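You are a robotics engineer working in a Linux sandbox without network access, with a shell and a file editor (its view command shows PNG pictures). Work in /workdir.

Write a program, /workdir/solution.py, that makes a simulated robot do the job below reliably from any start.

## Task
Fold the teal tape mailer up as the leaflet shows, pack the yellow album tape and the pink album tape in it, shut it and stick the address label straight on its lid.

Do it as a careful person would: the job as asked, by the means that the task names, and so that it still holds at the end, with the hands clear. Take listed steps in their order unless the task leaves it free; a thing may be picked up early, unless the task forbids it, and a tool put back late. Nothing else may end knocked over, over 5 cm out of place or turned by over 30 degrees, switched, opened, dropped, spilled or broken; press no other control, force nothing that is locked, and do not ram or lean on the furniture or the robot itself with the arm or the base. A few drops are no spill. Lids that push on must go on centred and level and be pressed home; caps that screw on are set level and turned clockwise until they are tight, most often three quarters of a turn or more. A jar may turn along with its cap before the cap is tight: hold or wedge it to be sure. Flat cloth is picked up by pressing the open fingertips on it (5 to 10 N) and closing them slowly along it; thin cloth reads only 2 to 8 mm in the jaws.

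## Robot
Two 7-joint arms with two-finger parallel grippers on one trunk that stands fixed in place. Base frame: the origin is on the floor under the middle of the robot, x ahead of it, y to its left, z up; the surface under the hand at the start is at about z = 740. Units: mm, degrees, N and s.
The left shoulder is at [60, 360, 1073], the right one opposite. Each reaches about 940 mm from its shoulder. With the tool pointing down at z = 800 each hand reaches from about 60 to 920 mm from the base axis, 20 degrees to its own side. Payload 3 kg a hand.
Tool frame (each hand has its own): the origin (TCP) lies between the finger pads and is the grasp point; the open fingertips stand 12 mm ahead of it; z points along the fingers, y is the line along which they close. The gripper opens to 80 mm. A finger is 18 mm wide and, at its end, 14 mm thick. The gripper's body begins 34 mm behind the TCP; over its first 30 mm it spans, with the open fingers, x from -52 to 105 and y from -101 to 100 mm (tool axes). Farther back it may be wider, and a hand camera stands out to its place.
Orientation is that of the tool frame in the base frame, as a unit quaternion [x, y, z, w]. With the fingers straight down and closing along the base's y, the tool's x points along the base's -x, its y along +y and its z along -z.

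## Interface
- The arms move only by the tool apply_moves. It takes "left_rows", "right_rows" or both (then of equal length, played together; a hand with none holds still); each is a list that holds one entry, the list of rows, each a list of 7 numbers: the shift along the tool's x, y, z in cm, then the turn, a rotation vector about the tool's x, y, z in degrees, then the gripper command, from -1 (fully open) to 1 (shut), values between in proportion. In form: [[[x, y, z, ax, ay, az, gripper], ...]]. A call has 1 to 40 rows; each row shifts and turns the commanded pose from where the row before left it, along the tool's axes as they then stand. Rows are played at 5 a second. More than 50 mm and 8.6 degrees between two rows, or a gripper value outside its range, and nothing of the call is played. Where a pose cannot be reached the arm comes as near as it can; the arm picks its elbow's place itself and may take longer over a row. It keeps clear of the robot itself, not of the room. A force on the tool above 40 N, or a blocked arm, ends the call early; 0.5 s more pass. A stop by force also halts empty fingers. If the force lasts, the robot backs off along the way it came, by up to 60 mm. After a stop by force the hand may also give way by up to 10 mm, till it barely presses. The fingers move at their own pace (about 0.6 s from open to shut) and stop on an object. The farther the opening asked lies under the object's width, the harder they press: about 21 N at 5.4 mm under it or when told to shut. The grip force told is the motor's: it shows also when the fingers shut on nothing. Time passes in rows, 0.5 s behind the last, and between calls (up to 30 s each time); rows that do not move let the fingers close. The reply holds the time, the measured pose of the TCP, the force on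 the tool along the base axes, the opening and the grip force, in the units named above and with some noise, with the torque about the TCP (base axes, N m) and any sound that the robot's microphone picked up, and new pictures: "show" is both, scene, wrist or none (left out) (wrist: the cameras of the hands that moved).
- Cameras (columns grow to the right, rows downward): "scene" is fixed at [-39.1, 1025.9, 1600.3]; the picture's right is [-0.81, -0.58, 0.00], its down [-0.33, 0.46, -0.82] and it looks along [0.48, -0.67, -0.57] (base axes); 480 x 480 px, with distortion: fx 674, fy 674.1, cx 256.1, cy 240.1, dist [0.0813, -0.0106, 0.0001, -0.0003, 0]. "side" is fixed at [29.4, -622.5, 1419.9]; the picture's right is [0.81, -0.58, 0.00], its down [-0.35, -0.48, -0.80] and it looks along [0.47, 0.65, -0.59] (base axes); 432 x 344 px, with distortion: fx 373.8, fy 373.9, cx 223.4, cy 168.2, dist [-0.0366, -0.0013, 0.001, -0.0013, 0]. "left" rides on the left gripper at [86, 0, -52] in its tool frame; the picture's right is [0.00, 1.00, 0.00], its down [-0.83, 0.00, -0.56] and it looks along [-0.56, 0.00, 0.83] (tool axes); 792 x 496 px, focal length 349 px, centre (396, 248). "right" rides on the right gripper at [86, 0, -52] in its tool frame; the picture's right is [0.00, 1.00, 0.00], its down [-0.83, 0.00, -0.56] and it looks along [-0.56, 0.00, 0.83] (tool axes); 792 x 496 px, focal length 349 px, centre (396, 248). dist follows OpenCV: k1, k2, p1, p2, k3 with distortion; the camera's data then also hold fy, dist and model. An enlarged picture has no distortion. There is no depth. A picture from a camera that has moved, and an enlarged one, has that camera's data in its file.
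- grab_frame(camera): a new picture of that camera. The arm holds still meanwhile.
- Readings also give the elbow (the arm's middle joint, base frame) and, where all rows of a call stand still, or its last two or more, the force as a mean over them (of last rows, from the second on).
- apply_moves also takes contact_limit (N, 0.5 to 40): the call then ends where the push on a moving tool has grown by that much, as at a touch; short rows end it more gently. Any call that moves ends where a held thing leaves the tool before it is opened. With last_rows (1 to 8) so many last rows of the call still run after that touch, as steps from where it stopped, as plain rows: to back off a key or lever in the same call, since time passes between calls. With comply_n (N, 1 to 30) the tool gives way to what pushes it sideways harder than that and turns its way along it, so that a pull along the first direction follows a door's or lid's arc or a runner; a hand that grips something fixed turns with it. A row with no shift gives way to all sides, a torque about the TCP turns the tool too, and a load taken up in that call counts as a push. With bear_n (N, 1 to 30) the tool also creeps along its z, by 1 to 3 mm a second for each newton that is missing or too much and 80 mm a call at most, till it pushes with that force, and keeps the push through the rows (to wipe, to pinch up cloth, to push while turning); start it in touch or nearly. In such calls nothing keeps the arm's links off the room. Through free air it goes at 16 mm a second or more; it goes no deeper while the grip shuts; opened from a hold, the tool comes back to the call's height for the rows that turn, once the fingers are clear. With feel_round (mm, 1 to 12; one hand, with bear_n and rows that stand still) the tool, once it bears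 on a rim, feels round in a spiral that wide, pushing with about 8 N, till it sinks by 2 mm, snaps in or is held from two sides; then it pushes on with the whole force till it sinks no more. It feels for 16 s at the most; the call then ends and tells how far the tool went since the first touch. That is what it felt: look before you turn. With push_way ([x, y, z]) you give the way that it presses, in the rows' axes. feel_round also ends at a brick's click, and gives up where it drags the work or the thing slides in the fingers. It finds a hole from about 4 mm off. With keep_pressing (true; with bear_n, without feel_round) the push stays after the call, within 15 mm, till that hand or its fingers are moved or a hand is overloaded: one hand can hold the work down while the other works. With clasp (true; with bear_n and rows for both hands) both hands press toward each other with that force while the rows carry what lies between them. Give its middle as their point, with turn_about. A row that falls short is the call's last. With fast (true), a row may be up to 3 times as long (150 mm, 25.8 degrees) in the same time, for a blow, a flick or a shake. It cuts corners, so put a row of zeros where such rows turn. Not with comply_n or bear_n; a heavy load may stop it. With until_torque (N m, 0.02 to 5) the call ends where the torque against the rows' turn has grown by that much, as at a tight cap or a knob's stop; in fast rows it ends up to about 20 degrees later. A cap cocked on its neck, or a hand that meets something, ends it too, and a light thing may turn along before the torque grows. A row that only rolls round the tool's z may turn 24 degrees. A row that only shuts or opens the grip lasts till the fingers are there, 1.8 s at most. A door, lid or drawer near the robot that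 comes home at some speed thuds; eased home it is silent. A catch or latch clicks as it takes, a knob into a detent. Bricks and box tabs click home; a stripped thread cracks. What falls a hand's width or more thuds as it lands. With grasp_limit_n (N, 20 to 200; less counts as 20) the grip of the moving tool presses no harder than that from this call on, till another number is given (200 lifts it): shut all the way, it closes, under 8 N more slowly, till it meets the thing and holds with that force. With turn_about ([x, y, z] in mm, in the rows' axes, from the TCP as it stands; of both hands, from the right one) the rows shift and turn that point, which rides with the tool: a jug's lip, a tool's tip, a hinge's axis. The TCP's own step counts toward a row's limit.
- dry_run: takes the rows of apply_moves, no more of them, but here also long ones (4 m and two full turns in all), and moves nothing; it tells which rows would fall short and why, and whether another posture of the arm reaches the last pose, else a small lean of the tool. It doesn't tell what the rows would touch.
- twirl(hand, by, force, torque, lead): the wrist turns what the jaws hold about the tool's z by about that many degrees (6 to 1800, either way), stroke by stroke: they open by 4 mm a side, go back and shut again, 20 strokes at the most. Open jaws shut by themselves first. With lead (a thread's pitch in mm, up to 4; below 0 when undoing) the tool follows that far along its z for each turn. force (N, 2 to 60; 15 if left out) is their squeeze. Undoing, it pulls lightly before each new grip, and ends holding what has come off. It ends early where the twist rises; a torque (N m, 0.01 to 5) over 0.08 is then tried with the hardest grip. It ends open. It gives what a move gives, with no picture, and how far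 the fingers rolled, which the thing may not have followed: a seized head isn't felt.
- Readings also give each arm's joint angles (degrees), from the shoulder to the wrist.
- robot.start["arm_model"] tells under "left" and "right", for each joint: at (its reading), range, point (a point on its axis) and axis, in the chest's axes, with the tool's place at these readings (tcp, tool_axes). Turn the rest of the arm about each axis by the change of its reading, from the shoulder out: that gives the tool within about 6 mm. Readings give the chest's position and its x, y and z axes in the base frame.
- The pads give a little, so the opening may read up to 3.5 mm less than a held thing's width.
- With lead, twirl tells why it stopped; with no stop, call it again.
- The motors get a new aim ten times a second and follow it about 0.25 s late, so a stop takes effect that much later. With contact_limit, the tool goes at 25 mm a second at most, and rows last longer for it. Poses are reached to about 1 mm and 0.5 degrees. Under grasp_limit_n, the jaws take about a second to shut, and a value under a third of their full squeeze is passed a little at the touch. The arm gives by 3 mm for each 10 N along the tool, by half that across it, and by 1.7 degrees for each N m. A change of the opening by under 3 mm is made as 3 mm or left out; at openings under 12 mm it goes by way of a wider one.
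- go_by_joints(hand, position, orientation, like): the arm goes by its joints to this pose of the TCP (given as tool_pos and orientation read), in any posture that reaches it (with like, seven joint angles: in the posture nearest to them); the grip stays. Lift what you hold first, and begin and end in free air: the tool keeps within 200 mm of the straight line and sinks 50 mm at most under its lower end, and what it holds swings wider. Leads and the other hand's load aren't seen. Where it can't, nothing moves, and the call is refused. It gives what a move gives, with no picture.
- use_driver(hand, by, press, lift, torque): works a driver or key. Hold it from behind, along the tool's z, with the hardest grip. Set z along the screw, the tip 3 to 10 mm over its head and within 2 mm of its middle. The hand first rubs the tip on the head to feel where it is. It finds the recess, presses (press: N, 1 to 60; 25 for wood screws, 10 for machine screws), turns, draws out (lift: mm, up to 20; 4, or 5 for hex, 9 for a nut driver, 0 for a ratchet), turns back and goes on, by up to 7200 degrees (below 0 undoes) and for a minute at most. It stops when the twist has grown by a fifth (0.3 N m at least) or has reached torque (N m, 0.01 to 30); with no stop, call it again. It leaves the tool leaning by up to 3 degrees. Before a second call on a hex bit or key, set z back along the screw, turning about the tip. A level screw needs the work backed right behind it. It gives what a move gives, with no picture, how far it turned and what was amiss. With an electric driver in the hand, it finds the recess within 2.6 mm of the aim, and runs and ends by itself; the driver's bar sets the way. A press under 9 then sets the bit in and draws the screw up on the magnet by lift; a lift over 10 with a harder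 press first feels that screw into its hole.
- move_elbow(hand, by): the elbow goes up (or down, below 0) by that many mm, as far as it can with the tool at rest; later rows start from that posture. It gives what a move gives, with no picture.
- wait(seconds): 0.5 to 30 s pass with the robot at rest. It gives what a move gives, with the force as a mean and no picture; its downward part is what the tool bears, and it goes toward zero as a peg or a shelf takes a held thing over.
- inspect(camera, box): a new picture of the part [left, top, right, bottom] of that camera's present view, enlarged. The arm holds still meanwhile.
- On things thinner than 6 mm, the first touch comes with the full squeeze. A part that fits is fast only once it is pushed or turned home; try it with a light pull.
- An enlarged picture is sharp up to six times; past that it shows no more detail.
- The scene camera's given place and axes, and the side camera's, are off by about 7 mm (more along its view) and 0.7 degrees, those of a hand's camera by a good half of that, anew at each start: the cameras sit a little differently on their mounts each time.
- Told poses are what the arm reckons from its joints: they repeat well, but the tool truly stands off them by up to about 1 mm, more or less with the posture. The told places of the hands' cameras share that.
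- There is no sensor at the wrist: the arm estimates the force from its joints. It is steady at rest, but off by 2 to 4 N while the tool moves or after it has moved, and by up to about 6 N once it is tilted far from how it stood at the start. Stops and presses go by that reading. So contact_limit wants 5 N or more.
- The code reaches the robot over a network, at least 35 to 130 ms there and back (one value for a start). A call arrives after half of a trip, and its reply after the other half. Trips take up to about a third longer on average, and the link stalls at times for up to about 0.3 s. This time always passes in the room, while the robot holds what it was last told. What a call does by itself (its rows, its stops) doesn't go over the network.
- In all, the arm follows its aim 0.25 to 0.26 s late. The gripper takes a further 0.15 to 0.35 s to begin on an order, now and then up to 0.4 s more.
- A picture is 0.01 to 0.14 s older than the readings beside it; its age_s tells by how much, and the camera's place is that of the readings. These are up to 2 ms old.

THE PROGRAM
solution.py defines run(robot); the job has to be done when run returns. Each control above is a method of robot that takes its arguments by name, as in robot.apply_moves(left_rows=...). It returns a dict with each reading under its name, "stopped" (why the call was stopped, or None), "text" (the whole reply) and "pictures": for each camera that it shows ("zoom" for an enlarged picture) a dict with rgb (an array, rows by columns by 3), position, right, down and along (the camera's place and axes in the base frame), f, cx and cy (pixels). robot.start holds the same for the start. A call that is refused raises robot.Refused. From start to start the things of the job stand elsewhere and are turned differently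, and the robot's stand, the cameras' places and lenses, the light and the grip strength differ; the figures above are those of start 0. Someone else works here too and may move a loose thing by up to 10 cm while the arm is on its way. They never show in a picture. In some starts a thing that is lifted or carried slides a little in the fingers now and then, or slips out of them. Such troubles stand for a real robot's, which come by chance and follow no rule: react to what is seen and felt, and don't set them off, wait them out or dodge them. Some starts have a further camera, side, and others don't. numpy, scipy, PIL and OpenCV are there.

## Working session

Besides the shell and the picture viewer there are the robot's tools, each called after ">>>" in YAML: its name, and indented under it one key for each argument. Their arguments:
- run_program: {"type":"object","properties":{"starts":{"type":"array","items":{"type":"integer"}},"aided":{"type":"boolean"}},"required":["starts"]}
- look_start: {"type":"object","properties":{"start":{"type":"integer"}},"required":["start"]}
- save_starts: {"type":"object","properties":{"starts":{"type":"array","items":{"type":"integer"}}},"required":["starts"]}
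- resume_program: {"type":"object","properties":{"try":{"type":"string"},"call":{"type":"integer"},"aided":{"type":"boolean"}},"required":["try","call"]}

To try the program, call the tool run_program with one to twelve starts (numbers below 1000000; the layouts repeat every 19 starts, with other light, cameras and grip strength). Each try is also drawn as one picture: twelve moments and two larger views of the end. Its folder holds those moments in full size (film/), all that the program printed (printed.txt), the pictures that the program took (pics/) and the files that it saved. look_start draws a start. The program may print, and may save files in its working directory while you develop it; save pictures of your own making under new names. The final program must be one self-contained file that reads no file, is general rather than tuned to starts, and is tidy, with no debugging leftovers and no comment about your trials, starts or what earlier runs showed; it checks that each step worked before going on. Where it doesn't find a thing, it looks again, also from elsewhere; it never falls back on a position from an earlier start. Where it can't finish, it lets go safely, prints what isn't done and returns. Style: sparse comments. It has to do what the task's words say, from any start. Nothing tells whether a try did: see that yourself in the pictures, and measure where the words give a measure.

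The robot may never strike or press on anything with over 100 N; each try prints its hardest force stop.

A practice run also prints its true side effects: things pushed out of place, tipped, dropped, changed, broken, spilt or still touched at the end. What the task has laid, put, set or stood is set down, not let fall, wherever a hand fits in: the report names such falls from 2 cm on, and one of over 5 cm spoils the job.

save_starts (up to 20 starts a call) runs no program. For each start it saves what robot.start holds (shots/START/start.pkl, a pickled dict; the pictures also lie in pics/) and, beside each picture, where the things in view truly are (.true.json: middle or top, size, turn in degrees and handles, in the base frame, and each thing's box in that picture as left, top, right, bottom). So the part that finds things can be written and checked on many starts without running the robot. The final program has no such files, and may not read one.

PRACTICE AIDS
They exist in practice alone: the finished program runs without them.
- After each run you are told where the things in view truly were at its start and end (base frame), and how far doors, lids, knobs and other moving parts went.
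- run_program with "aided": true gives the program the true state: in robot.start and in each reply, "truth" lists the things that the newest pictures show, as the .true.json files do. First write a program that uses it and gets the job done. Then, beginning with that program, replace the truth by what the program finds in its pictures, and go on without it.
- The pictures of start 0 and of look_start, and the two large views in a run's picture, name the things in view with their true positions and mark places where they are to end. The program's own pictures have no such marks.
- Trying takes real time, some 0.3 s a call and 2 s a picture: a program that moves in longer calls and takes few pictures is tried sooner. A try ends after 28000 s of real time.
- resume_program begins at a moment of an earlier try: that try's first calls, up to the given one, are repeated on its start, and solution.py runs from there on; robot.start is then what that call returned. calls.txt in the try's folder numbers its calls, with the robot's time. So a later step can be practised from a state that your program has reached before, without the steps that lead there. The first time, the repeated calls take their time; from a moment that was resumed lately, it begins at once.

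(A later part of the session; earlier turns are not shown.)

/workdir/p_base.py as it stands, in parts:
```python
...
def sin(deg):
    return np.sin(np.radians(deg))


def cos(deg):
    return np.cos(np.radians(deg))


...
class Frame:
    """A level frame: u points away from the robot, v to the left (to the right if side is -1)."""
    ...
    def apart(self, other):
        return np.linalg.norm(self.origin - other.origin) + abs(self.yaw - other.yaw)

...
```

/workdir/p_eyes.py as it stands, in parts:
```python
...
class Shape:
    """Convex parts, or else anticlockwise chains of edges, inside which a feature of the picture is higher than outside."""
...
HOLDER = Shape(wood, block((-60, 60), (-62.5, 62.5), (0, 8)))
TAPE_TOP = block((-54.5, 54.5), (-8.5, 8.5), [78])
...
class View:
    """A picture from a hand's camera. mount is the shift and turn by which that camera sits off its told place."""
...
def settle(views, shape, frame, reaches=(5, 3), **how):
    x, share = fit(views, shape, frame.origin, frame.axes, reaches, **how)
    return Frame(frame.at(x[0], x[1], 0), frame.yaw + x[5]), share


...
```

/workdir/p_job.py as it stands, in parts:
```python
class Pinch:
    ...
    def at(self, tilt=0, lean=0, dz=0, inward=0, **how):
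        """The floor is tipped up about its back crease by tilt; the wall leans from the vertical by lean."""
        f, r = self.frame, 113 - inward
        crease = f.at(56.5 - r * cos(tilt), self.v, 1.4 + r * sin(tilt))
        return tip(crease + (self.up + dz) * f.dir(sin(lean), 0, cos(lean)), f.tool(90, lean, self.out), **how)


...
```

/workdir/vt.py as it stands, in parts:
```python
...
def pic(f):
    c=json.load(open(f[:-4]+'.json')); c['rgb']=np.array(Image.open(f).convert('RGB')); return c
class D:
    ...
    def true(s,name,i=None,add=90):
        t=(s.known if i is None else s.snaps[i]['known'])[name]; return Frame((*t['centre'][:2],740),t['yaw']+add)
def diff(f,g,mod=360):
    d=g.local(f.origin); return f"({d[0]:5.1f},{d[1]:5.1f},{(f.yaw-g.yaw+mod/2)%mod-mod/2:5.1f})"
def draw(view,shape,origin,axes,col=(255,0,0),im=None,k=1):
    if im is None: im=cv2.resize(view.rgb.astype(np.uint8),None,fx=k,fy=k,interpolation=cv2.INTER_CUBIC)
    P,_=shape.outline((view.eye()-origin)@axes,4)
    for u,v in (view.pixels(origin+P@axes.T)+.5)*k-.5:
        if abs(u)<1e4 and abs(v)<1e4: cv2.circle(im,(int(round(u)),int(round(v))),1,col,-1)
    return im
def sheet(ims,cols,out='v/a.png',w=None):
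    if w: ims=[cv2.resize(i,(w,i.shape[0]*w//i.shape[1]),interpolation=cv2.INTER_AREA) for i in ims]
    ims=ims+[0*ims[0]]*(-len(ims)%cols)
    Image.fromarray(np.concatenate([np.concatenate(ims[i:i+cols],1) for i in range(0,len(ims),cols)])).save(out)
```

```bash
cd /workdir && sed -n 298,468p p_job.py
```

```text
        start = f.at(56.5 - 108.5 * cos(tilt), 88, 1.4 + 108.5 * sin(tilt))

        def under(angle, out, deep=18, **how):
            M = f.tool(25, tilt - 49, out)
            p = start + 96 * (f.dir(0, cos(angle), 0) + sin(angle) * normal)
            push = f.dir(0, -sin(angle), 0) + cos(angle) * normal
            push -= M[:, 2] * (push @ M[:, 2])
            push /= np.linalg.norm(push)
            return poke(p + deep * M[:, 2] - 2 * push, push, M, **how)

        def tipped(t):
            return pinch.at(t, t - sag * min(1, (t + 20) / 55), dz=-2 * (t == 0), speed=70)

        self.go({hand: [f.tip(-20, 160, 160, f.tool(20, 0, -5), 0), under(-5, -10, -40)], other: [tipped(t) for t in (17, 35, tilt)]})
        self.tell('tilt', hand, other)  #D
        self.go({hand: [under(-5, -10, -15), under(-5, -10, speed=80)] + [under(angle, out, speed=70) for angle, out in
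                        ((10, -8), (25, 0), (45, 8), (65, 15), (80, 18), (88, 18), most)]})
        self.tell('l100', hand)  #D
        self.wait(2)
        self.go({hand: [under(70, 15), under(45, 8), under(40, 8, -20), f.tip(-20, 195, 160, f.tool(10))]})
        self.go({other: [tipped(t) for t in (35, 17, 3, 0)]})
        self.tell('flat', hand, other)  #D

    def square_walls(self, hand):
        """Stands the back wall upright; the holding hand then rests on its ear and keeps it so."""
        f, other = self.box.of(hand), OTHER[hand]
        M = f.tool(0)

        def behind(angle, r=203, **how):
            return f.tip(65.5 + r * cos(angle), 30, 1.4 + r * sin(angle), M, 0, **how)

        self.go({hand: [f.tip(0, 120, 260, M, 0), behind(65, 275), behind(50, 240), behind(50)]
                 + [behind(angle, speed=150) for angle in (60, 70, 80, 90)] + [behind(97, speed=100)],
                 other: [self.pinch.at(lean=-8, speed=50)]})
        self.tell('u97', hand, other)  #D
        self.go({other: [self.pinch.at(lean=lean, speed=10, rest=2) for lean in (0, 4, 7)]})
        self.tell('lean7', other)  #D
        self.go({hand: [behind(85), behind(80, 260), f.tip(0, 150, 260, M), f.tip(0, 200, 150, f.tool(0, 0, 10))]})
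        self.tell('square', other)  #D

    def roll_side(self, hand):
        """Rolls the side flap up, over the ears and down inside."""
        f = self.box.of(hand)

        def inner(v, z, w, out=10, **how):
            M = f.tool(0, 0, out)
            return tip(f.at(-np.clip(z / 10 - 2, 0, 8), v, z) + (w / 2 + 7) * across(M, f.dir(0, 1, 0)), M, w, **how)

        self.go({hand: [inner(200, 110, 0, 0), inner(192, 76, 0, 0), inner(169, 88, 0, 5, speed=80), inner(150, 101, 14, speed=60),
                        inner(132, 109, 25, speed=60), inner(114, 113, 36, speed=50, rest=1), inner(98, 114, 36, speed=40)]})
        self.tell('r90', hand)  #D
        self.go({hand: [inner(*c, speed=35, rest=1) for c in ((86, 108, 36), (77, 96, 36), (63, 85, 36), (52, 68, 36, 8),
                                                              (47, 47, 39, 4), (50, 36, 36, 0), (52, 23, 36, -5))]})
        self.tell('hooked', hand)  #D
        self.mark('hooked' + hand)  #D
        self.lock_side(hand)

    def lock_side(self, hand):
        """A rolling squeeze brings the tabs over their slots; the inner finger keeps them there while the palm presses."""
        f, other = self.box.of(hand), OTHER[hand]

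        def astride(v, out, z=24, w=None, speed=10, rest=0):
            return f.tip(0, v, z, f.tool(0, 0, out), w, speed=speed, rest=rest)

        self.arms.heard = ''
        for _ in range(3):
            self.go({hand: [astride(79, -5, w=0, speed=25, rest=3), astride(82, -3), astride(83, 0, rest=2), astride(84, 6, rest=2)]})
            self.tell('sq', hand)  #D
            self.go({hand: [astride(85, 0, rest=3)], other: [self.pinch.at(dz=-1, speed=10)]})
            self.tell('sq0', hand)  #D
            if self.arms.width(hand) < 11:
                self.go({hand: [jaws(14, rest=2), astride(95, -2, rest=2)]})
                for z in (12, 9, 6.5, 4.5):
                    self.go({hand: [astride(95, -2, z, rest=3)]})
                    self.tell('press', hand)  #D
                    if 'MOCK' in globals(): self.arms.heard = 'click click'  #D
                    if self.arms.heard.count('click') >= 2:
                        self.go({hand: [astride(86, 0, 21, 20, 20), astride(85, 0, 90, speed=80)]})
                        return
            self.go({hand: [astride(83, 0, w=22, speed=20), astride(80, -5, speed=20)]})
        raise Failed(f'the tabs of the {hand} wall are not home')

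    def erect(self):
        self.park(left=[], right=[])
        self.set_room(self.find('the mat', self.spot_mat, 0.42))
        self.park(left=[], right=[])
        A, B = self.attempt(self.take_front_wall)
        self.slide(B, self.site())
        self.mark('slid')  #D
        self.crease_back_wall(A, B)
        self.mark('turned')  #D
        self.fold_back_ear(A)
        self.hand_over(A, 23, 69, 22, -10)
        self.mark('handed')  #D
        self.slide(A, self.site(B))
        self.fold_back_ear(B)
        self.fold_front_ear(B, 150)
        self.raise_side(B, 44, 25, (100, 20))
        self.mark('raised')  #D
        self.square_walls(B)
        self.roll_side(B)
        self.mark('first')  #D
        self.hand_over(B, 40, 56, 25, -3)
        self.slide(B, self.site(A))
        self.fold_front_ear(A, 155)
        self.raise_side(A, 39, 6, (94, 16))
        self.pinch.lean = -1
        self.go({B: [self.pinch.at(lean=-1, dz=-2, speed=20)]})
        self.mark('raised2')  #D
        self.roll_side(A)
        a, b = self.box.of(A), self.box.of(B)
        self.park(**{A: [a.tip(0, 130, 180, a.tool(0, 15))]})
        self.slide(B, self.packing_site())
        b = self.box.of(B)
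        if 'MOCK' in globals(): mock_lid(self)  #D
        self.park(**{B: self.off_wall(B, 40) + [b.tip(-62, 90, 130, b.tool(70, 5, 10)), b.tip(-50, 150, 200, b.tool(30, 15))]})
        self.tell('tray')  #D
        self.mark('tray')  #D

    # ---- tapes

    def spot_tapes(self, view, places, reach, turn):
        """The rack's frame, from the tops of the tapes that still stand in it."""
        tops = Shape(colour, *[TAPE_TOP + v * Y for v in self.slots])
        fits = [scan([view], tops, place, reach, 2, np.arange(-turn, turn + 1, 1.5)) for place in places]
        return settle([view], tops, max(fits, key=lambda found: found[1])[0])

    def spot_rack(self, views):
        if self.rack is None:
            near, reach, turns = Frame((self.edge + 170, self.lane - 380, TABLE), 0), (150, 220), (0, 90)
        else:
            near, reach, turns = self.rack, 112, (0,)
        holder, _ = scan(views[-1:], HOLDER, near, reach, 8, range(-42, 43, 6))
        return self.spot_tapes(views[-1], [Frame(holder.origin, holder.yaw + turn) for turn in turns], 14, 9)

    def gate(self):
        b = self.box.of('right')
        return b.tip(min(-40, self.edge + 190 - b.origin[0]), 170, 170, b.tool(80), speed=150)

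    def take_tape(self):
        """Lifts a standing tape out of the holder by its faces, the yellow one first."""
        hand = 'right'
        self.rack = self.find('the holder with the tapes', self.spot_rack, 0.7)
        M = BASE.of(hand).tool((self.rack.yaw + 200) % 180 - 20)

        def above(v):
            p = self.rack.at(0, v, 150)
            return tip(p - X * np.clip(p[0] - self.edge - 170, 0, 35), M, speed=150)

        self.go({hand: self.arms.travel(hand, jaws(45), self.gate(), above(np.mean(self.slots)))})
        view, = self.look(hand)
        seen, share = self.spot_tapes(view, [self.rack], (4, 6), 1.5)
        floor = min(view.mean(wood, self.rack, [u], np.arange(-8, 9, 4) - np.mean(self.slots) / 3, [8]) for u in (-48, 48))
        self.seen(f'close tapes {floor:.2f}', seen, share)  #D
        if share < 0.8 or floor < 0.5:
            raise Failed('the tapes have been moved')
        self.rack = seen = Frame(seen.at(seen.local(self.rack.origin)[0], 0, 0), seen.yaw)
        v = min(self.slots, key=lambda v: view.mean(rosy, seen, range(-40, 41, 8), [v - 8.5 * np.sign(v)], range(35, 71, 7)))
        self.go({hand: [above(v), seen.tip(0, v, 97, M, speed=100, rest=1), seen.tip(0, v, 64, M, speed=60), jaws(0, rest=4)]})
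        self.tell('tape', hand)  #D
        self.expect_grip(hand, 13, 19, 'the tape')
        self.go({hand: [seen.tip(0, v, 95, M, speed=60), above(v)]})
        self.expect_grip(hand, 13, 19, 'the tape')
        self.slots.remove(v)
        self.carrying = True

    def lay_tape(self, floor, foot, lean):
        """Lowers the tape into the box foot first and lets it lie back."""
        hand, b = 'right', self.box.of('right')

        def over(d, low=0, **how):
```

```bash
cd /workdir && cat dev.py e_full.py sites.py mk.py keep.sh vt.py t_close.py; ls
```

```text
# ---- dev shim
import pickle, base64
LOG=[];SNAPS=[]
class Counted:
    def __init__(s, r, n=0):
        s.r=r; s.n=n; s.start=r.start; s.Refused=r.Refused; s.truth=r.start.get('truth',[]); s.known={t['name']:t for t in s.truth}
    def __getattr__(s, k):
        f=getattr(s.r,k)
        def g(**kw):
            o=f(**kw); s.n+=1
            if isinstance(o,dict) and 'left_joint angles' in o: LOG.append((k,kw,{q:v for q,v in o.items() if q not in('pictures','truth')}))
            if isinstance(o,dict) and o.get('truth'): s.truth=o['truth']; s.known.update({t['name']:t for t in s.truth})
            return o
        return g
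ABBR={'front wall':'fw','back wall':'bw','lid':'lid','tuck flap':'tuck'}
def _tr(self):
    o=[]; head=[]
    for t in self.robot.truth:
        n=t['name'].replace('teal tape mailer','').strip()
        if 'now' in t:
            v=t['now']; k=ABBR.get(n) or ''.join(w[0] for w in n.split())
            if abs(v)>=1.5 and (abs(v-90)>=1.5 or k in('lid','tuck','llw','rlw') or k not in self.done90): o.append(f"{k}={v:.0f}")
            if abs(v-90)<1.5: self.done90.add(k)
            else: self.done90.discard(k)
        elif n=='' and self.box is not None:
            c=self.box.local(t['centre']); head=[f"box({c[0]:.0f},{c[1]:.0f},{c[2]:.0f}) y{t['yaw']+90-self.box.yaw:.0f} t{t['tilt']}"]
        elif ('album' in n or n=='address label') and self.box is not None and 'centre' in t:
            c=self.box.local(t['centre'])
            if np.hypot(c[0],c[1])<150: o.append(f"~{n[0].upper()}({c[0]:.0f},{c[1]:.0f},{c[2]:.0f})y{t['yaw']-self.box.yaw:.0f}t{t['tilt']}")
    A={t['name'][17:]:t['now'] for t in self.robot.truth if 'now' in t}
    for h in SIDE:
        if all(h+k in A for k in(' outer wall',' wall top',' inner wall')):
            a=np.cumsum([A[h+k] for k in(' outer wall',' wall top',' inner wall')])
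            if a[2]>240 and getattr(self,'locking',None)==h: head.append(f"tab({88+vec(61.5,6.5,62)@cos(a):.1f},{1.4+vec(61.5,6.5,62)@sin(a):.1f})o{a[0]:.1f}")
    return ' '.join(head+sorted(o))
def _tell(self,tag,*hands):
    if not hasattr(self,'done90'): self.done90=set()
    self.locking=hands[0] if hands and tag[:2] in('ho','sq','pr','lk') else None
    a=self.arms; r=a.last; f=self.box or Frame((0,0,740),0); o=[]
    for h in hands:
        p,M=a.pose(h); q=f.local(p+M@vec(0,0,12)); F=f.axes.T@a.force(h)
        o.append(f"{h[0].upper()}({q[0]:.0f},{q[1]:.0f},{q[2]:.1f}) F({F[0]:.0f},{F[1]:.0f},{F[2]:.0f}) w{a.width(h)}")
    snd=[l for l in r['text'].split('\n') if any(k in l for k in('sound','click','thud'))]
    with open('trace.txt','a') as fh: print(f"{tag} #{self.robot.n} t{r['clock']:.0f}",*o,_tr(self),*snd,file=fh)
    if tag in('fail','end'): print(tag,f"t{r['clock']:.0f}",*o,_tr(self))
def _true(self,name): return self.robot.known.get(name)
def _tframe(self,name,add=90):
    t=_true(self,name); return Frame((*t['centre'][:2],740),t['yaw']+add)
def _mark(self,name):
    import cloudless
def _enc(v):
    if type(v).__module__ in('builtins','numpy'):
        return {k:_enc(x) for k,x in v.items()} if type(v) is dict else [_enc(x) for x in v] if type(v) is list else v
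    return {'__cls':type(v).__name__,'d':{k:_enc(x) for k,x in v.__dict__.items() if k not in('robot','arms')}}
def _dec(v,j):
    if type(v) is dict and '__cls' in v:
        o=object.__new__(globals()[v['__cls']]); o.__dict__.update({k:_dec(x,j) for k,x in v['d'].items()})
        if v['__cls']=='Eyes': o.robot=j.robot
        return o
    return {k:_dec(x,j) for k,x in v.items()} if type(v) is dict else [_dec(x,j) for x in v] if type(v) is list else v
def _mark(self,name):
    st={k:_enc(v) for k,v in self.__dict__.items() if k not in('robot','arms','go','wait')}
    pickle.dump(dict(n=self.robot.n,aim=self.arms.aim,goal=self.arms.goal,st=st,known=self.robot.known),open(f'ck_{name}.pkl','wb'))
    with open('trace.txt','a') as fh: print(f'[ck {name} #{self.robot.n}]',file=fh)
_look0=Job.look
def _look(self,*cams):
    if 'MOCK' in globals(): return [None]*len(cams)
    out=[]
    for c in cams:
        out+=_look0(self,c)
        SNAPS.append(dict(n=self.robot.n,cam=c,known=dict(self.robot.known),truth=self.robot.truth,box=self.box and (self.box.origin,self.box.yaw),pose=self.arms.pose(c),w=self.arms.width(c),mount=self.mounts[c].copy(),skew=self.skew,line=__import__('sys')._getframe(1).f_code.co_name))
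    return out
def _seen(self,what,f,share):
    o=f'  > {what} {share:.2f}'
    if f is not None:
        o+=f' ({f.origin[0]:.0f},{f.origin[1]:.0f},{f.yaw:.0f})'; K=self.robot.known; T=None
        if K and 'mailer' in what: T=self.tframe('teal tape mailer')
        if K and 'label' in what and 'address label' in K: T=self.tframe('address label')
        if K and 'tapes' in what and len(self.slots)==2 and 'pink album tape' in K and 'yellow album tape' in K:
            y,p=(self.tframe(c+' album tape',0) for c in('yellow','pink')); T=Frame((y.origin+p.origin)/2,y.yaw)
        if T: d=T.local(f.origin); o+=f' err({d[0]:.1f},{d[1]:.1f},{(f.yaw-T.yaw+90)%180-90:.1f})'
    if 'MOCK' not in globals():
        with open('trace.txt','a') as fh: print(o,file=fh)
Job.look=_look; Job.seen=_seen; Job.snap=_look
def _note(self,lines,stop):
    o=[re.sub(r'out of reach, approached as far as the arm can: ','short ',t)[:170] for t in lines if 'out of reach' in t]+([stop[:90]] if stop else [])
    if o and 'MOCK' not in globals():
        with open('trace.txt','a') as fh: print('  !',self.robot.n,*o,file=fh)
Arms.note=_note
Job.tell=_tell; Job.true=_true; Job.tframe=_tframe; Job.mark=_mark
def begin(robot):
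    ck=pickle.loads(base64.b64decode(CK)) if CK else None
    robot.start.setdefault('pictures',{})
    j=Job(Counted(robot,ck['n'] if ck else 0))
    if ck:
        j.arms.aim={h:(*a,ck['gap'][h]) for h,a in ck['aim'].items()} if 'gap' in ck else ck['aim']
        j.arms.goal=dict(j.arms.aim)
        j.robot.known={**ck['known'],**j.robot.known}
        for k,v in ck['st'].items(): setattr(j,k,_dec(v,j))
    return j
def run(robot):
    j=begin(robot)
    try: experiment(j)
    except Failed as e:
        print('FAILED',e); j.tell('fail','left','right')
        with suppress(Failed): j.let_go()
    if 'MOCK' not in globals(): pickle.dump(LOG,open('log.pkl','wb')); pickle.dump(SNAPS,open('snaps.pkl','wb'))
def mock_lid(j):
    f=j.box
    MOCK.extra['lid']=np.array([f.at(u,v,z) for u in(55,58) for v,z in((-77,62),(77,62),(-129,105),(129,105),(-129,148),(129,148),(-73,228),(73,228))])
def mock_took(j):
    del MOCK.O['yellow a' if 'yellow a' in MOCK.O else 'pink alb']
def mock_eyes(j):
    G=globals(); MOCK.free=True
    def rack():
        y,p=(j.tframe(c+' album tape',0) for c in('yellow','pink')); return Frame((y.origin+p.origin)/2,y.yaw)
    def find(self,what,search,least):
        if os.environ.get('AGAIN'):
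            for place in ((445, 185, 325, 25, 20), (415, 285, 325, -20, 20)): self.look_from(*place)
            self.tell('again')
        if what=='the mat': e,l=SITES[MOCK.layout]; return Frame((e+4,l+617,740),0)
        if what=='the flat mailer': self.look_from(470,140,290,110,0); self.tell('P2'); return j.tframe('teal tape mailer')
        if what=='the mailer': return self.box
        if what=='the label': return j.tframe('address label')
        return rack() if 'tapes' in what else self.label_place()
    class V:
        def mean(s,f,fr,us,vs,zs): return vs[0]/100 if f is rosy else f is wood
    Job.find=find; Job.spot_tapes=lambda s,*a:(rack(),1); Job.spot_mat=lambda s,v:(None,0); Job.look=lambda s,*h:[V() for _ in h]; Job.calibrate=lambda s,v,f:(f,1)
    G['settle']=G['locate']=lambda v,s,f,*a,**k:(f,1); G['fit']=lambda *a,**k:(np.zeros(6),1)
import os
def experiment(j):
    if 'MOCK' in globals(): mock_eyes(j)
    j.erect(); j.pack(); j.close(); j.label(); j.tell('end')
SITES={0: (356, 8), 1: (356, 58), 2: (306, -44), 3: (256, 5), 4: (306, -46), 5: (256, 49), 6: (356, 6), 7: (406, -104), 8: (306, 1), 9: (256, -49), 10: (406, -39), 11: (306, 54), 12: (406, 108), 13: (356, 1), 14: (256, -92), 15: (206, -100), 16: (256, 53), 17: (306, 55), 18: (356, 10)}
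BOXES={0: (568.0, 45.0), 1: (542.0, 109.0), 2: (467.0, -25.0), 3: (420.0, -22.0), 4: (496.0, -76.0), 5: (368.0, 63.0), 6: (533.0, 39.0), 7: (540.0, -81.0), 8: (416.0, -14.0), 9: (352.0, -17.0), 10: (535.0, -75.0), 11: (433.0, 53.0), 12: (551.0, 123.0), 13: (436.0, 10.0), 14: (408.0, -47.0), 15: (386.0, -57.0), 16: (447.0, 59.0), 17: (496.0, 36.0), 18: (437.0, -33.0)}
def layout_of(j):
    c=j.true('teal tape mailer')['centre']
    return min(BOXES,key=lambda s:np.hypot(BOXES[s][0]-c[0],BOXES[s][1]-c[1]))
import sys,base64,glob,pickle,os
def source(exp='exp.py',ck=''):
    return ''.join(open(f).read() for f in('p_base.py','p_eyes.py','p_job.py','dev.py') if os.path.exists(f))+f'CK={ck!r}\n'+open(exp).read()
if __name__=='__main__':
    ck=''
    if len(sys.argv)>2:
        a=sys.argv[1].split(':'); d=glob.glob(f'runs/{int(a[0]):03d}_*'+('' if len(a)<2 else 'start'+a[1]))[0]; raw=open(f'{d}/ck_{sys.argv[2]}.pkl','rb').read(); ck=base64.b64encode(raw).decode()
        print('resume',d[5:],pickle.loads(raw)['n'])
    s=source(ck=ck); compile(s,'s','exec'); open('solution.py','w').write(s)
#!/bin/bash
for d in runs/$1_*; do n=$(basename $d); mkdir -p data/$n; cp -r $d/pics/* data/$n/ 2>/dev/null; cp $d/known.pkl $d/snaps.pkl data/$n/ 2>/dev/null; done
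import json,glob,pickle,time,sys,os
from PIL import Image
exec(open('p_base.py').read()+open('p_eyes.py').read())
from sites import SITES
def pic(f):
    c=json.load(open(f[:-4]+'.json')); c['rgb']=np.array(Image.open(f).convert('RGB')); return c
class D:
    def __init__(s,d):
        s.d=d; s.start=int(d.split('start')[1]); s.mounts={h:np.zeros(6) for h in SIDE}
        s.files=[f for f in sorted(glob.glob(d+'/*.png')) if not os.path.basename(f).startswith('000')]
        s.snaps=pickle.load(open(d+'/snaps.pkl','rb')) if os.path.exists(d+'/snaps.pkl') else None
        if not s.snaps: s.snaps=None
        s.known=s.snaps[3]['known'] if s.snaps else pickle.load(open(d+'/known.pkl','rb'))
        if os.path.exists(d+'/mounts.pkl'): s.mounts=pickle.load(open(d+'/mounts.pkl','rb'))
    def view(s,i,w=80):
        f=s.files[i]; return View(pic(f),s.mounts['left' if 'left' in f else 'right'],w)
    def true(s,name,i=None,add=90):
        t=(s.known if i is None else s.snaps[i]['known'])[name]; return Frame((*t['centre'][:2],740),t['yaw']+add)
def diff(f,g,mod=360):
    d=g.local(f.origin); return f"({d[0]:5.1f},{d[1]:5.1f},{(f.yaw-g.yaw+mod/2)%mod-mod/2:5.1f})"
def draw(view,shape,origin,axes,col=(255,0,0),im=None,k=1):
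    if im is None: im=cv2.resize(view.rgb.astype(np.uint8),None,fx=k,fy=k,interpolation=cv2.INTER_CUBIC)
    P,_=shape.outline((view.eye()-origin)@axes,4)
    for u,v in (view.pixels(origin+P@axes.T)+.5)*k-.5:
        if abs(u)<1e4 and abs(v)<1e4: cv2.circle(im,(int(round(u)),int(round(v))),1,col,-1)
    return im
def sheet(ims,cols,out='v/a.png',w=None):
    if w: ims=[cv2.resize(i,(w,i.shape[0]*w//i.shape[1]),interpolation=cv2.INTER_AREA) for i in ims]
    ims=ims+[0*ims[0]]*(-len(ims)%cols)
    Image.fromarray(np.concatenate([np.concatenate(ims[i:i+cols],1) for i in range(0,len(ims),cols)])).save(out)
exec(open('vt.py').read())
rng=np.random.default_rng(0); ims=[]
for d in sorted(glob.glob('data/08[23]_*')):
    o=D(d)
    if not o.snaps: continue
    done=set()
    for k,s in enumerate(o.snaps):
        if s['line']!='take_tape': continue
        K=o.known; y,p=(o.true(c+' album tape',3,0) for c in('yellow','pink'))
        Ky=s['known']['yellow album tape']['centre']; gone=np.hypot(*(np.array(Ky[:2])-y.origin[:2]))>30
        if gone in done: continue
        done.add(gone)
        T=Frame((y.origin+p.origin)/2,y.yaw); slots=[round(T.local(p.origin)[1]/35)*35] if gone else [-35,35]
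        v=View(pic(o.files[k]),s['mount'],s['w']); tops=Shape(colour,*[TAPE_TOP+q*Y for q in slots])
        def near(F):
            g,sh=settle([v],tops,scan([v],tops,F,(4,6),2,(-1.5,0,1.5))[0]); b=min(v.mean(wood,F,[u],np.arange(-8,9,4)-np.mean(slots)/3,[8]) for u in(-48,48)); return g,sh,b
        R=[near(Frame(T.at(*rng.uniform(-2.5,2.5,2),0),T.yaw+rng.uniform(-.6,.6))) for _ in range(8)]
        W=[]
        for _ in range(80):
            a=rng.uniform(0,360); r=rng.uniform(15,100); F=Frame(T.at(r*cos(a),r*sin(a),0),T.yaw)
            g2,sh2,b=near(F); e=T.local(F.origin)
            if sh2>.75 and b>.5 and g2.apart(F)<8: W.append((round(float(sh2),2),round(float(b),2),*e[:2].round().astype(int).tolist()))
        print(d[5:],len(slots),f'share {min(r[1] for r in R):.2f} wood {min(r[2] for r in R):.2f} off {max(r[0].apart(T) for r in R):.1f}',*W)
card.py
data
dev.py
e_full.py
e_lock.py
e_survey.py
exp.py
fast.py
geo.py
ikb.py
ikc.py
ikfit.py
jl.py
keep.sh
kin.py
lay.py
mk.py
mock.py
mont.py
old
ortho.py
p_base.py
p_eyes.py
p_job.py
pics
post.py
runs
shots
sites.py
solution.py
start0
t_avg.py
t_blank.py
t_box.py
t_cal.py
t_cal2.py
t_chk.py
t_close.py
t_job.py
t_lab.py
t_mat.py
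t_mos.py
t_rack.py
t_v.py
t_v2.py
util.py
v
vt.py
```

```bash
cd /workdir && for s in 67 68 82 88 72; do echo == $s; grep -n -A14 "ck tray" runs/086_start$s/trace.txt | cut -c1-170; done; grep -h "close tapes" runs/08[2-6]*/trace.txt | cut -c1-60 | sort | awk '{print $4,$5}' | tr '\n' ';'
```

```text
== 67
65:[ck tray #92]
66-  > the mailer 0.76 (472,-6,0) err(-0.6,1.2,0.2)
67-  > the holder with the tapes 1.00 (596,-379,94) err(2.6,1.3,0.4)
68-  > close tapes 1.00 1.00 (597,-381,94) err(0.5,0.5,0.3)
69-tape #99 t256 R(159,-371,64.5) F(1,-0,-0) w16.6 box(1,-1,1) y-0 t0 rlw=4
70-  > follow mailer 0.57 (472,-7,0) err(-0.6,0.5,0.1)
71-  ! 105 stopped in row 5 (right hand): the force on the tool changed by as much as was asked; the 
72-in #105 t266 R(6,1,61.5) F(-0,-2,-2) w16.1 box(1,-1,1) y-0 t0 lid=-4 liw=96 lwt=83 riw=99 rwt=80 ~Y(26,-2,36)y90t53
73-out #108 t274 R(-78,-273,324.6) F(1,1,-0) w80.0 box(1,-1,1) y-0 t0 lid=-4 liw=96 lwt=83 rlw=4 rwt=80 ~Y(16,-2,11)y89t0
74-  > tape in -0.05
75-  > the mailer 0.76 (473,-6,0) err(-0.4,1.3,0.2)
76-  > the holder with the tapes 0.86 (614,-366,91)
77-  > close tapes 0.59 0.56 (614,-371,94)
78-again: the tapes have been moved #116 t280 L(-77,196,325.1) F(-1,0,-3) w80.0 R(97,-361,150.5) F(-1,-0,-1) w45.0 box(0,-1,1) y-0 t0 lwt=83 rlw=4 ~Y(15,-2,11)y89t0
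79-  > the holder with the tapes 0.84 (614,-366,91)
== 68
70:[ck tray #97]
71-  > the mailer 0.63 (442,90,0) err(1.9,-0.4,0.3)
72-  > the holder with the tapes 1.00 (520,-295,-41) err(-1.6,-0.4,-0.3)
73-  > close tapes 1.00 0.89 (519,-295,-41) err(-0.2,-0.0,-0.2)
74-tape #104 t258 R(99,-359,64.2) F(0,0,-0) w16.5 box(-2,0,1) y-0 t0 rlw=6
75-  > follow mailer 0.52 (441,89,0) err(1.2,-1.4,0.4)
76-in #110 t267 R(10,-0,54.5) F(-0,1,2) w16.5 box(-2,0,1) y-0 t0 lid=-6 liw=87 lwt=92 riw=99 rwt=80 ~Y(22,1,37)y90t55
77-out #113 t275 R(-49,-274,325.2) F(-1,-0,-0) w79.9 box(-2,0,1) y-0 t0 lid=-6 liw=87 lwt=92 rlw=6 rwt=80 ~Y(0,1,11)y91t0
78-  > tape in -0.02
79-  > the mailer 0.62 (442,90,0) err(2.1,-0.5,0.3)
80-  > the holder with the tapes 1.00 (504,-281,-41)
81-  > close tapes 0.19 0.84 (508,-285,-41)
82-again: the tapes have been moved #121 t282 L(-46,197,324.6) F(1,-0,1) w79.9 R(32,-397,149.7) F(-1,0,-1) w44.9 box(-2,0,1) y-0 t0 ~Y(-0,1,11)y91t0
83-  > the holder with the tapes 1.00 (504,-281,-40)
84-  > close tapes 0.18 0.80 (506,-283,-41)
== 82
66:[ck tray #93]
67-  > the mailer 0.61 (440,47,0) err(0.4,0.2,0.0)
68-  > the holder with the tapes 0.85 (581,-309,-20) err(-0.6,0.0,0.2)
69-  > close tapes 1.04 0.95 (580,-309,-20) err(0.0,0.5,0.1)
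70-tape #100 t252 R(151,-323,63.7) F(1,-2,3) w16.6 box(-0,-0,1) y-0 t0 riw=98 rwt=82
71-  > follow mailer 0.47 (440,45,0) err(0.3,-1.8,0.3)
72-in #106 t262 R(10,-1,54.2) F(1,1,0) w16.6 box(1,-0,2) y-0 t1 liw=96 lwt=84 riw=98 rwt=82 ~Y(22,-1,37)y-90t124
73-out #109 t270 R(-46,-276,325.4) F(-0,-2,0) w79.7 box(1,-0,2) y-0 t1 liw=96 lwt=84 riw=98 rwt=82 ~Y(22,-1,37)y-90t124
74-  > tape in -0.10
75-  > the mailer 0.62 (442,47,0) err(1.1,-0.2,0.2)
76-  > the holder with the tapes 0.85 (582,-308,-21)
77-  > close tapes 1.09 0.74 (582,-310,-20)
78-again: the tapes have been moved #117 t276 L(-46,195,325.2) F(-0,-1,-1) w80.0 R(90,-388,149.9) F(0,-1,-0) w44.5 box(-1,0,2) y-0 t1 liw=96 lwt=84 riw=98 rwt=82 ~Y(20,-1
79-  > the holder with the tapes 0.85 (581,-308,-21)
80-  > close tapes 1.11 0.72 (581,-310,-20)
== 88
66:[ck tray #93]
67-  > the mailer 0.75 (479,143,0) err(2.0,-1.0,0.2)
68-  > the holder with the tapes 0.98 (604,-237,71) err(1.6,0.6,0.0)
69-  > close tapes 1.07 0.98 (604,-236,71) err(0.7,0.6,0.3)
70-tape #100 t254 R(91,-369,63.8) F(-0,-0,0) w16.7 box(-2,1,1) y-0 t0
71-  > follow mailer 0.58 (478,142,0) err(1.3,-1.7,0.2)
72-in #106 t263 R(10,-1,54.1) F(-0,-0,0) w16.7 box(1,1,2) y-0 t0 lid=-2 liw=96 lwt=83 riw=96 rwt=83 ~Y(22,1,37)y-90t124
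73-out #109 t270 R(-85,-275,325.0) F(-1,1,-0) w79.9 box(1,1,1) y-0 t0 lid=-2 liw=96 lwt=83 rwt=83 ~Y(-4,1,11)y-90t180
74-  > tape in -0.10
75-  > the mailer 0.68 (482,143,0) err(2.2,-1.0,0.5)
76-  > the holder with the tapes 1.00 (604,-236,71)
77-  > close tapes 1.07 0.98 (604,-237,71)
78-tape #118 t280 R(153,-392,64.3) F(1,2,1) w16.7 box(-2,1,1) y-0 t0 lwt=83 ~Y(-7,1,11)y-90t180
79-  > follow mailer 0.46 (482,142,0) err(1.9,-1.9,0.4)
80-in #124 t290 R(-4,0,67.3) F(0,2,-0) w16.7 box(-2,1,1) y-0 t0 lid=-2 liw=96 lwt=83 riw=96 rwt=83 ~P(10,-0,52)y-90t133 ~Y(-7,1,11)y-90t180
== 72
0.18 0.80;0.19 0.84;0.44 (409,-462,134);0.45 (407,-460,134);0.45 (412,-465,134);0.46 (508,-412,100);0.46 (509,-419,100);0.50 (508,-411,100);0.57 (456,-362,-8);0.57 (579,-405,-13);0.57 (583,-290,-20);0.58 (477,-365,44);0.58 (579,-405,-13);0.59 0.56;0.59 0.60;0.61 (583,-290,-20);0.61 0.62;0.62 (597,-409,-13);0.64 (468,-373,44);0.64 (471,-371,44);0.65 (457,-363,-8);0.65 (457,-363,-8);0.71 (576,-289,-20);0.80 (475,-286,28);0.80 (530,-314,-42);0.88 (473,-371,-37);0.91 0.97;0.94 0.97;0.94 0.99;0.96 (393,-471,135);0.97 1.00;0.98 (475,-285,27);0.99 (473,-371,-36);0.99 (567,-383,18);1.00 (392,-471,135);1.00 (459,-373,2);1.00 (459,-373,2);1.00 (567,-384,18);1.00 (604,-236,71);1.00 (604,-236,71);1.00 0.89;1.00 1.00;1.01 0.99;1.02 1.00;1.02 1.00;1.03 0.96;1.04 0.95;1.05 1.00;1.06 1.00;1.07 0.98;1.07 0.98;1.08 1.00;1.09 0.74;1.09 0.76;1.09 0.98;1.10 0.68;1.11 0.72;1.14 1.00;1.15 0.96;1.15 1.00;
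```

```bash
cd /workdir && cat > t_two.py <<'EOF'
exec(open('vt.py').read())
ims=[]
for st in (67,68,82):
    o=D(f'data/086_start{st}')
    y,p=(o.true(c+' album tape',3,0) for c in('yellow','pink')); T=Frame((y.origin+p.origin)/2,y.yaw)
    ks=[k for k,s in enumerate(o.snaps) if s['line']=='take_tape']
    print(st,[(k,s['line'],s['cam']) for k,s in enumerate(o.snaps)][10:30])
    k=ks[1]
    for kk in (k-1,k):
        s=o.snaps[kk]; v=View(pic(o.files[kk]),s['mount'],s['w'])
        im=draw(v,Shape(colour,TAPE_TOP),p.origin,p.axes); im=draw(v,HOLDER,T.origin,T.axes,(0,255,0),im)
        ims.append(im)
sheet(ims,2)
EOF
python3 t_two.py
```

```text
67 [(10, 'find', 'right'), (11, 'find', 'left'), (12, 'find', 'right'), (13, 'take_tape', 'right'), (14, 'lay_tape', 'left'), (15, 'lay_tape', 'right'), (16, 'pack', 'left'), (17, 'pack', 'right'), (18, 'find', 'left'), (19, 'find', 'right'), (20, 'find', 'left'), (21, 'find', 'right'), (22, 'take_tape', 'right'), (23, 'find', 'left'), (24, 'find', 'right'), (25, 'take_tape', 'right'), (26, 'find', 'left'), (27, 'find', 'right'), (28, 'take_tape', 'right')]
68 [(10, 'find', 'right'), (11, 'find', 'left'), (12, 'find', 'right'), (13, 'take_tape', 'right'), (14, 'lay_tape', 'left'), (15, 'lay_tape', 'right'), (16, 'pack', 'left'), (17, 'pack', 'right'), (18, 'find', 'left'), (19, 'find', 'right'), (20, 'find', 'left'), (21, 'find', 'right'), (22, 'take_tape', 'right'), (23, 'find', 'left'), (24, 'find', 'right'), (25, 'take_tape', 'right'), (26, 'find', 'left'), (27, 'find', 'right'), (28, 'take_tape', 'right')]
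82 [(10, 'find', 'right'), (11, 'find', 'left'), (12, 'find', 'right'), (13, 'take_tape', 'right'), (14, 'lay_tape', 'left'), (15, 'lay_tape', 'right'), (16, 'pack', 'left'), (17, 'pack', 'right'), (18, 'find', 'left'), (19, 'find', 'right'), (20, 'find', 'left'), (21, 'find', 'right'), (22, 'take_tape', 'right'), (23, 'find', 'left'), (24, 'find', 'right'), (25, 'take_tape', 'right'), (26, 'find', 'left'), (27, 'find', 'right'), (28, 'take_tape', 'right')]
```

View /workdir/v/a.png

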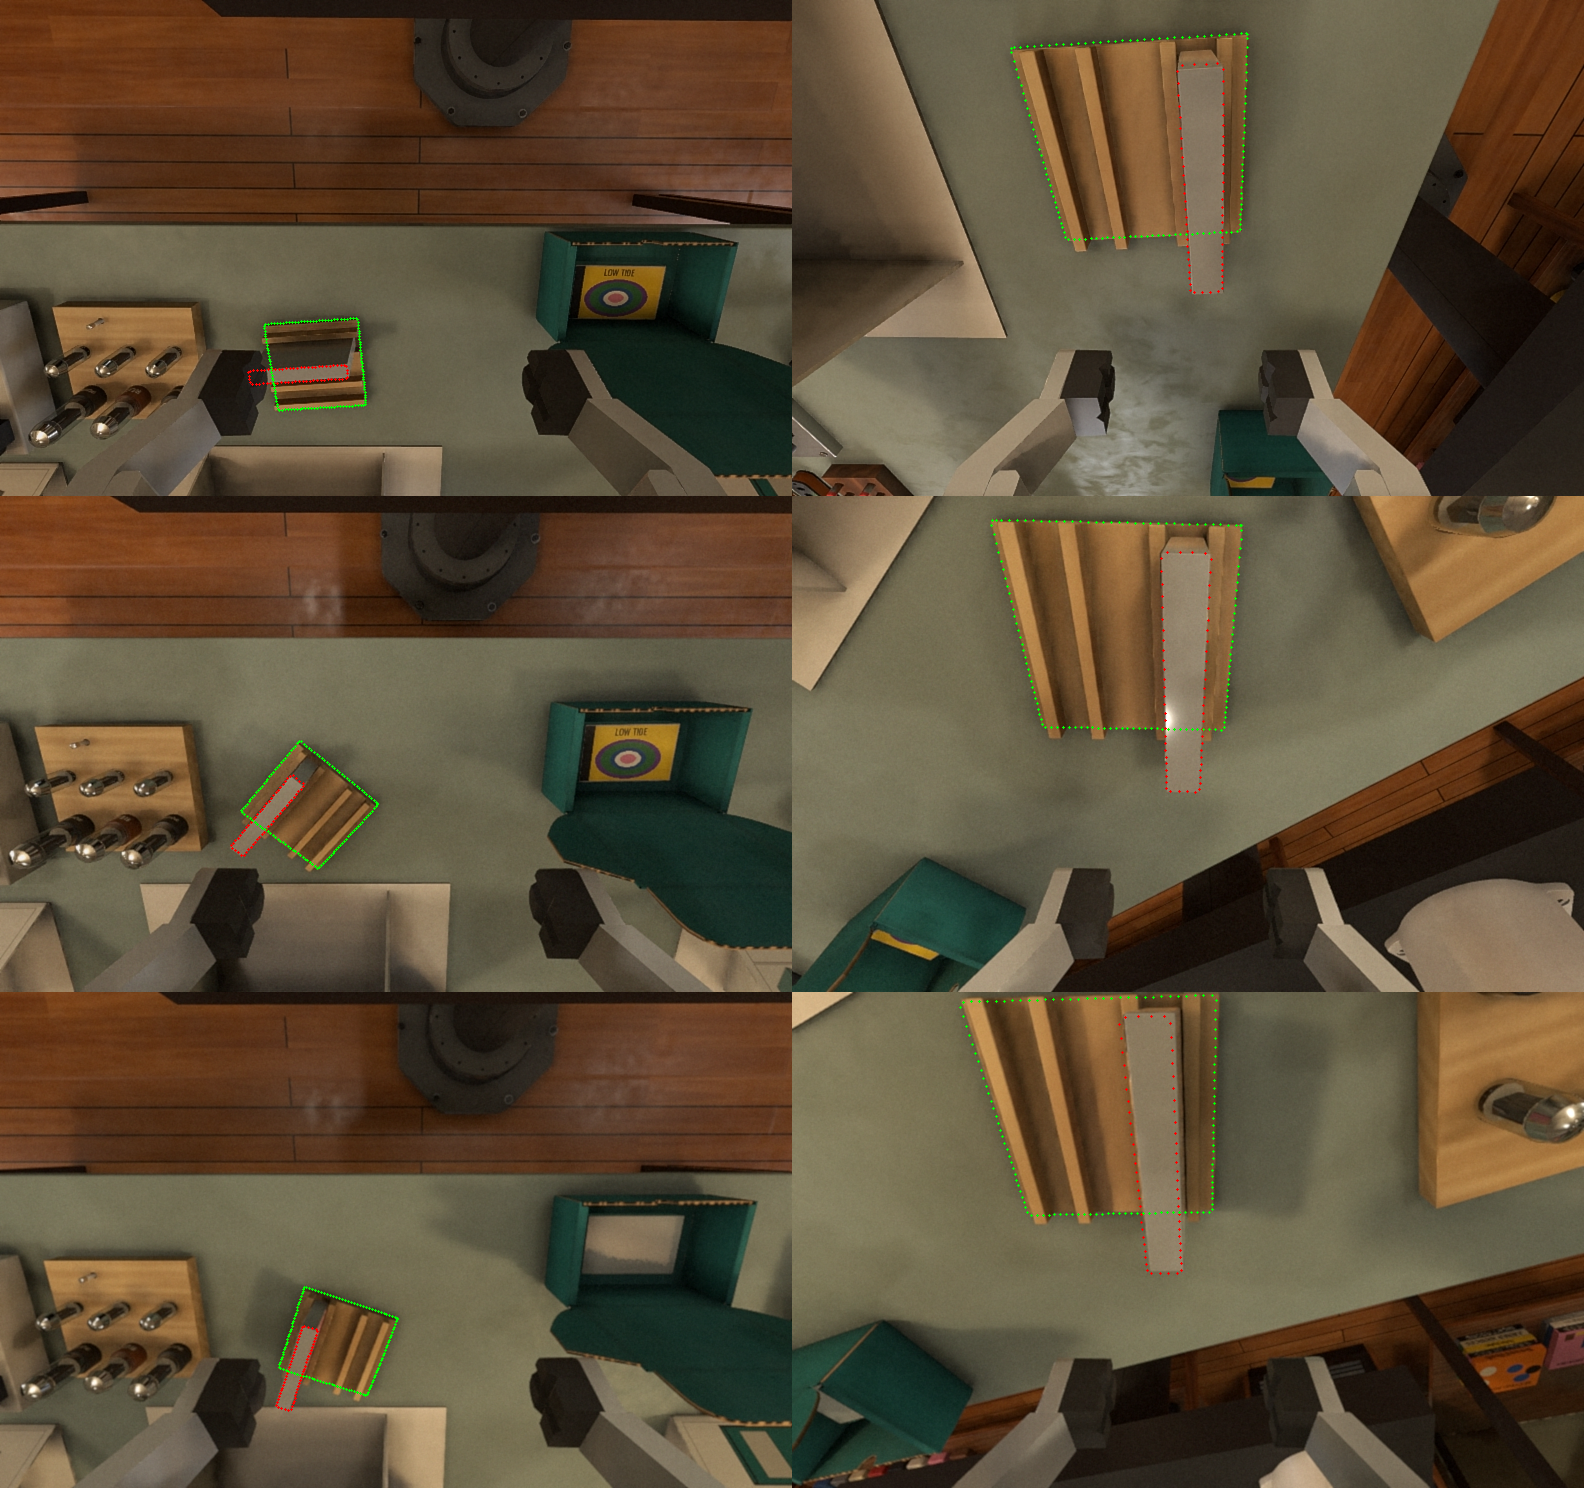

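```bash
cd /workdir && cat > t_two.py <<'EOF'
exec(open('vt.py').read())
rng=np.random.default_rng(0)
for d in sorted(glob.glob('data/08[2-6]_*')):
    o=D(d)
    if not o.snaps: continue
    done=set()
    for k,s in enumerate(o.snaps):
        if s['line']!='take_tape': continue
        try: y,p=(o.true(c+' album tape',3,0) for c in('yellow','pink'))
        except KeyError: continue
        gone=[np.hypot(*(np.array(s['known'][c+' album tape']['centre'][:2])-f.origin[:2]))>30 for c,f in(('yellow',y),('pink',p))]
        if any(gone) in done: continue
        done.add(any(gone))
        T=Frame((y.origin+p.origin)/2,y.yaw)
        v=View(pic(o.files[k]),s['mount'],s['w'])
        R=[settle([v],HOLDER,Frame(T.at(*rng.uniform(-2.5,2.5,2),0),T.yaw+rng.uniform(-.6,.6)),(9,5,3)) for _ in range(4)]
        W=[]
        for _ in range(40):
            a=rng.uniform(0,360); r=rng.uniform(12,100); F=Frame(T.at(r*cos(a),r*sin(a),0),T.yaw)
            g,sh=settle([v],HOLDER,F,(9,5,3))
            if g.apart(T)>6: W.append(sh)
        # park view
        s2=o.snaps[k-1]; v2=View(pic(o.files[k-1]),s2['mount'],s2['w'])
        g2,sh2=settle([v2],HOLDER,T)
        print(d[5:],int(any(gone)),f'close {min(r[1] for r in R):.2f}',diff(max(R,key=lambda r:r[0].apart(T))[0],T),f'wrong {max(W):.2f} | park {sh2:.2f}',diff(g2,T))
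EOF
python3 t_two.py
```

```text
082_start36 0 close 0.43 (  0.2,  0.3,  0.5) wrong 0.34 | park 0.88 ( -0.5, -0.1,  0.4)
082_start36 1 close 0.90 ( -0.1, -0.0,  0.4) wrong 0.54 | park 0.93 ( -0.2,  0.3,  0.3)
082_start50 0 close 0.65 (  0.3, -0.4,  0.1) wrong 0.50 | park 0.75 (  0.8, -0.4,  0.2)
082_start50 1 close 0.71 (  0.4, -0.3,  0.2) wrong 0.35 | park 0.79 (  0.4, -0.4,  0.5)
082_start51 0 close 0.66 ( -0.7,  0.9,  0.6) wrong 0.50 | park 0.82 (  0.4, -0.3,  0.6)
082_start51 1 close 0.91 ( -0.7,  0.3,  0.6) wrong 0.61 | park 0.82 (  0.2, -0.5,  0.6)
082_start53 0 close 0.67 ( -1.5,  1.3, -0.1) wrong 0.50 | park 0.67 ( -3.1,  0.3,  0.1)
082_start53 1 close 0.89 ( -1.3,  1.1, -0.2) wrong 0.54 | park 0.70 ( -3.2,  0.2, -0.0)
083_start57 0 close 0.45 (  1.8, -0.4, -0.3) wrong 0.50 | park 0.74 (  1.7,  0.8, -0.6)
083_start58 0 close 0.43 ( -2.1,  0.6,  0.3) wrong 0.35 | park 0.96 ( -1.6, -1.5,  0.5)
083_start59 0 close 0.64 (  0.4,  0.5,  0.6) wrong 0.51 | park 0.85 (  0.9, -0.4,  0.3)
083_start61 0 close 0.44 ( -2.0,  0.3,  0.2) wrong 0.29 | park 0.67 ( -2.6, -0.9,  0.0)
083_start63 0 close 0.49 (  1.1, -1.3, -0.1) wrong 0.34 | park 0.89 (  0.9, -0.6,  0.0)
083_start64 0 close 0.47 ( -1.2,  1.9, -0.3) wrong 0.50 | park 0.87 ( -1.0,  0.4, -0.1)
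083_start65 0 close 0.43 (  0.3,  1.8, -0.2) wrong 0.49 | park 0.88 ( -1.1,  0.6, -0.3)
083_start65 1 close 0.89 ( -0.2,  1.2, -0.3) wrong 0.59 | park 0.91 ( -1.2,  0.5, -0.3)
083_start66 0 close 0.66 (  0.6,  1.0,  0.3) wrong 0.46 | park 0.66 (  0.1,  1.3,  0.3)
083_start66 1 close 0.89 (  0.3,  1.0,  0.4) wrong 0.43 | park 0.89 (  0.0,  1.5,  0.2)
083_start72 0 close 0.66 (  0.6, -0.1, -0.2) wrong 0.44 | park 0.65 ( -1.7, -1.0,  0.0)
086_start67 0 close 0.67 (  0.5,  1.0,  0.4) wrong 0.52 | park 0.76 (  0.1,  0.7,  0.2)
086_start67 1 close 0.89 (  0.5,  0.7,  0.4) wrong 0.61 | park 1.00 (  0.2,  0.3,  0.4)
086_start68 0 close 0.66 ( -0.4,  0.3, -0.0) wrong 0.57 | park 0.90 ( -2.2, -0.3, -0.1)
086_start68 1 close 0.89 ( -0.4,  0.0, -0.1) wrong 0.62 | park 0.94 ( -2.2,  0.2, -0.1)
086_start76 0 close 0.44 ( -0.7,  0.6, -0.5) wrong 0.50 | park 0.71 ( -0.8,  1.2, -0.3)
086_start76 1 close 0.89 ( -0.3,  0.7, -0.4) wrong 0.51 | park 0.77 ( -1.0,  1.0, -0.3)
086_start78 0 close 0.65 (  1.1, -1.3,  0.4) wrong 0.39 | park 0.75 (  1.5, -1.5,  0.2)
086_start78 1 close 0.89 (  0.8, -1.1,  0.3) wrong 0.60 | park 0.89 (  1.3, -1.3,  0.2)
086_start80 0 close 0.46 (  0.6, -0.1,  0.1) wrong 0.51 | park 0.68 ( -0.1, -0.7,  0.1)
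086_start80 1 close 0.89 (  0.7,  0.2, -0.1) wrong 0.60 | park 0.71 ( -0.2, -0.7,  0.1)
086_start82 0 close 0.71 ( -0.7,  0.8, -0.1) wrong 0.53 | park 0.88 ( -1.6, -0.0,  0.0)
086_start82 1 close 0.85 ( -1.4,  1.3, -0.2) wrong 0.62 | park 0.92 ( -1.5,  0.4,  0.2)
086_start83 0 close 0.44 ( -1.0,  1.1, -0.2) wrong 0.51 | park 0.87 ( -1.5,  1.2, -0.3)
086_start83 1 close 0.90 ( -1.2,  1.1, -0.3) wrong 0.40 | park 0.94 ( -1.4,  1.0, -0.1)
086_start85 0 close 0.48 (  1.0,  0.0,  0.3) wrong 0.49 | park 0.68 (  1.5,  0.4,  0.3)
086_start85 1 close 0.89 (  1.6,  0.3,  0.4) wrong 0.59 | park 0.89 (  1.2, -0.1,  0.4)
086_start88 0 close 0.66 (  1.4,  0.4,  0.2) wrong 0.49 | park 0.73 (  1.2,  2.0,  0.6)
086_start88 1 close 0.70 (  1.2,  0.7,  0.2) wrong 0.37 | park 0.77 (  0.6,  1.9,  0.6)
086_start89 0 close 0.67 (  1.6,  2.7,  1.0) wrong 0.47 | park 0.81 (  1.6,  0.7,  0.6)
086_start89 1 close 0.89 (  1.3,  0.9,  0.6) wrong 0.56 | park 0.82 (  2.1,  0.7,  0.6)
086_start94 0 close 0.67 ( -0.6, -1.2,  0.1) wrong 0.49 | park 0.63 (  0.3, -1.9,  0.5)
086_start94 1 close 0.73 ( -0.8, -1.1,  0.1) wrong 0.38 | park 0.82 (  0.2, -2.1,  0.4)
```

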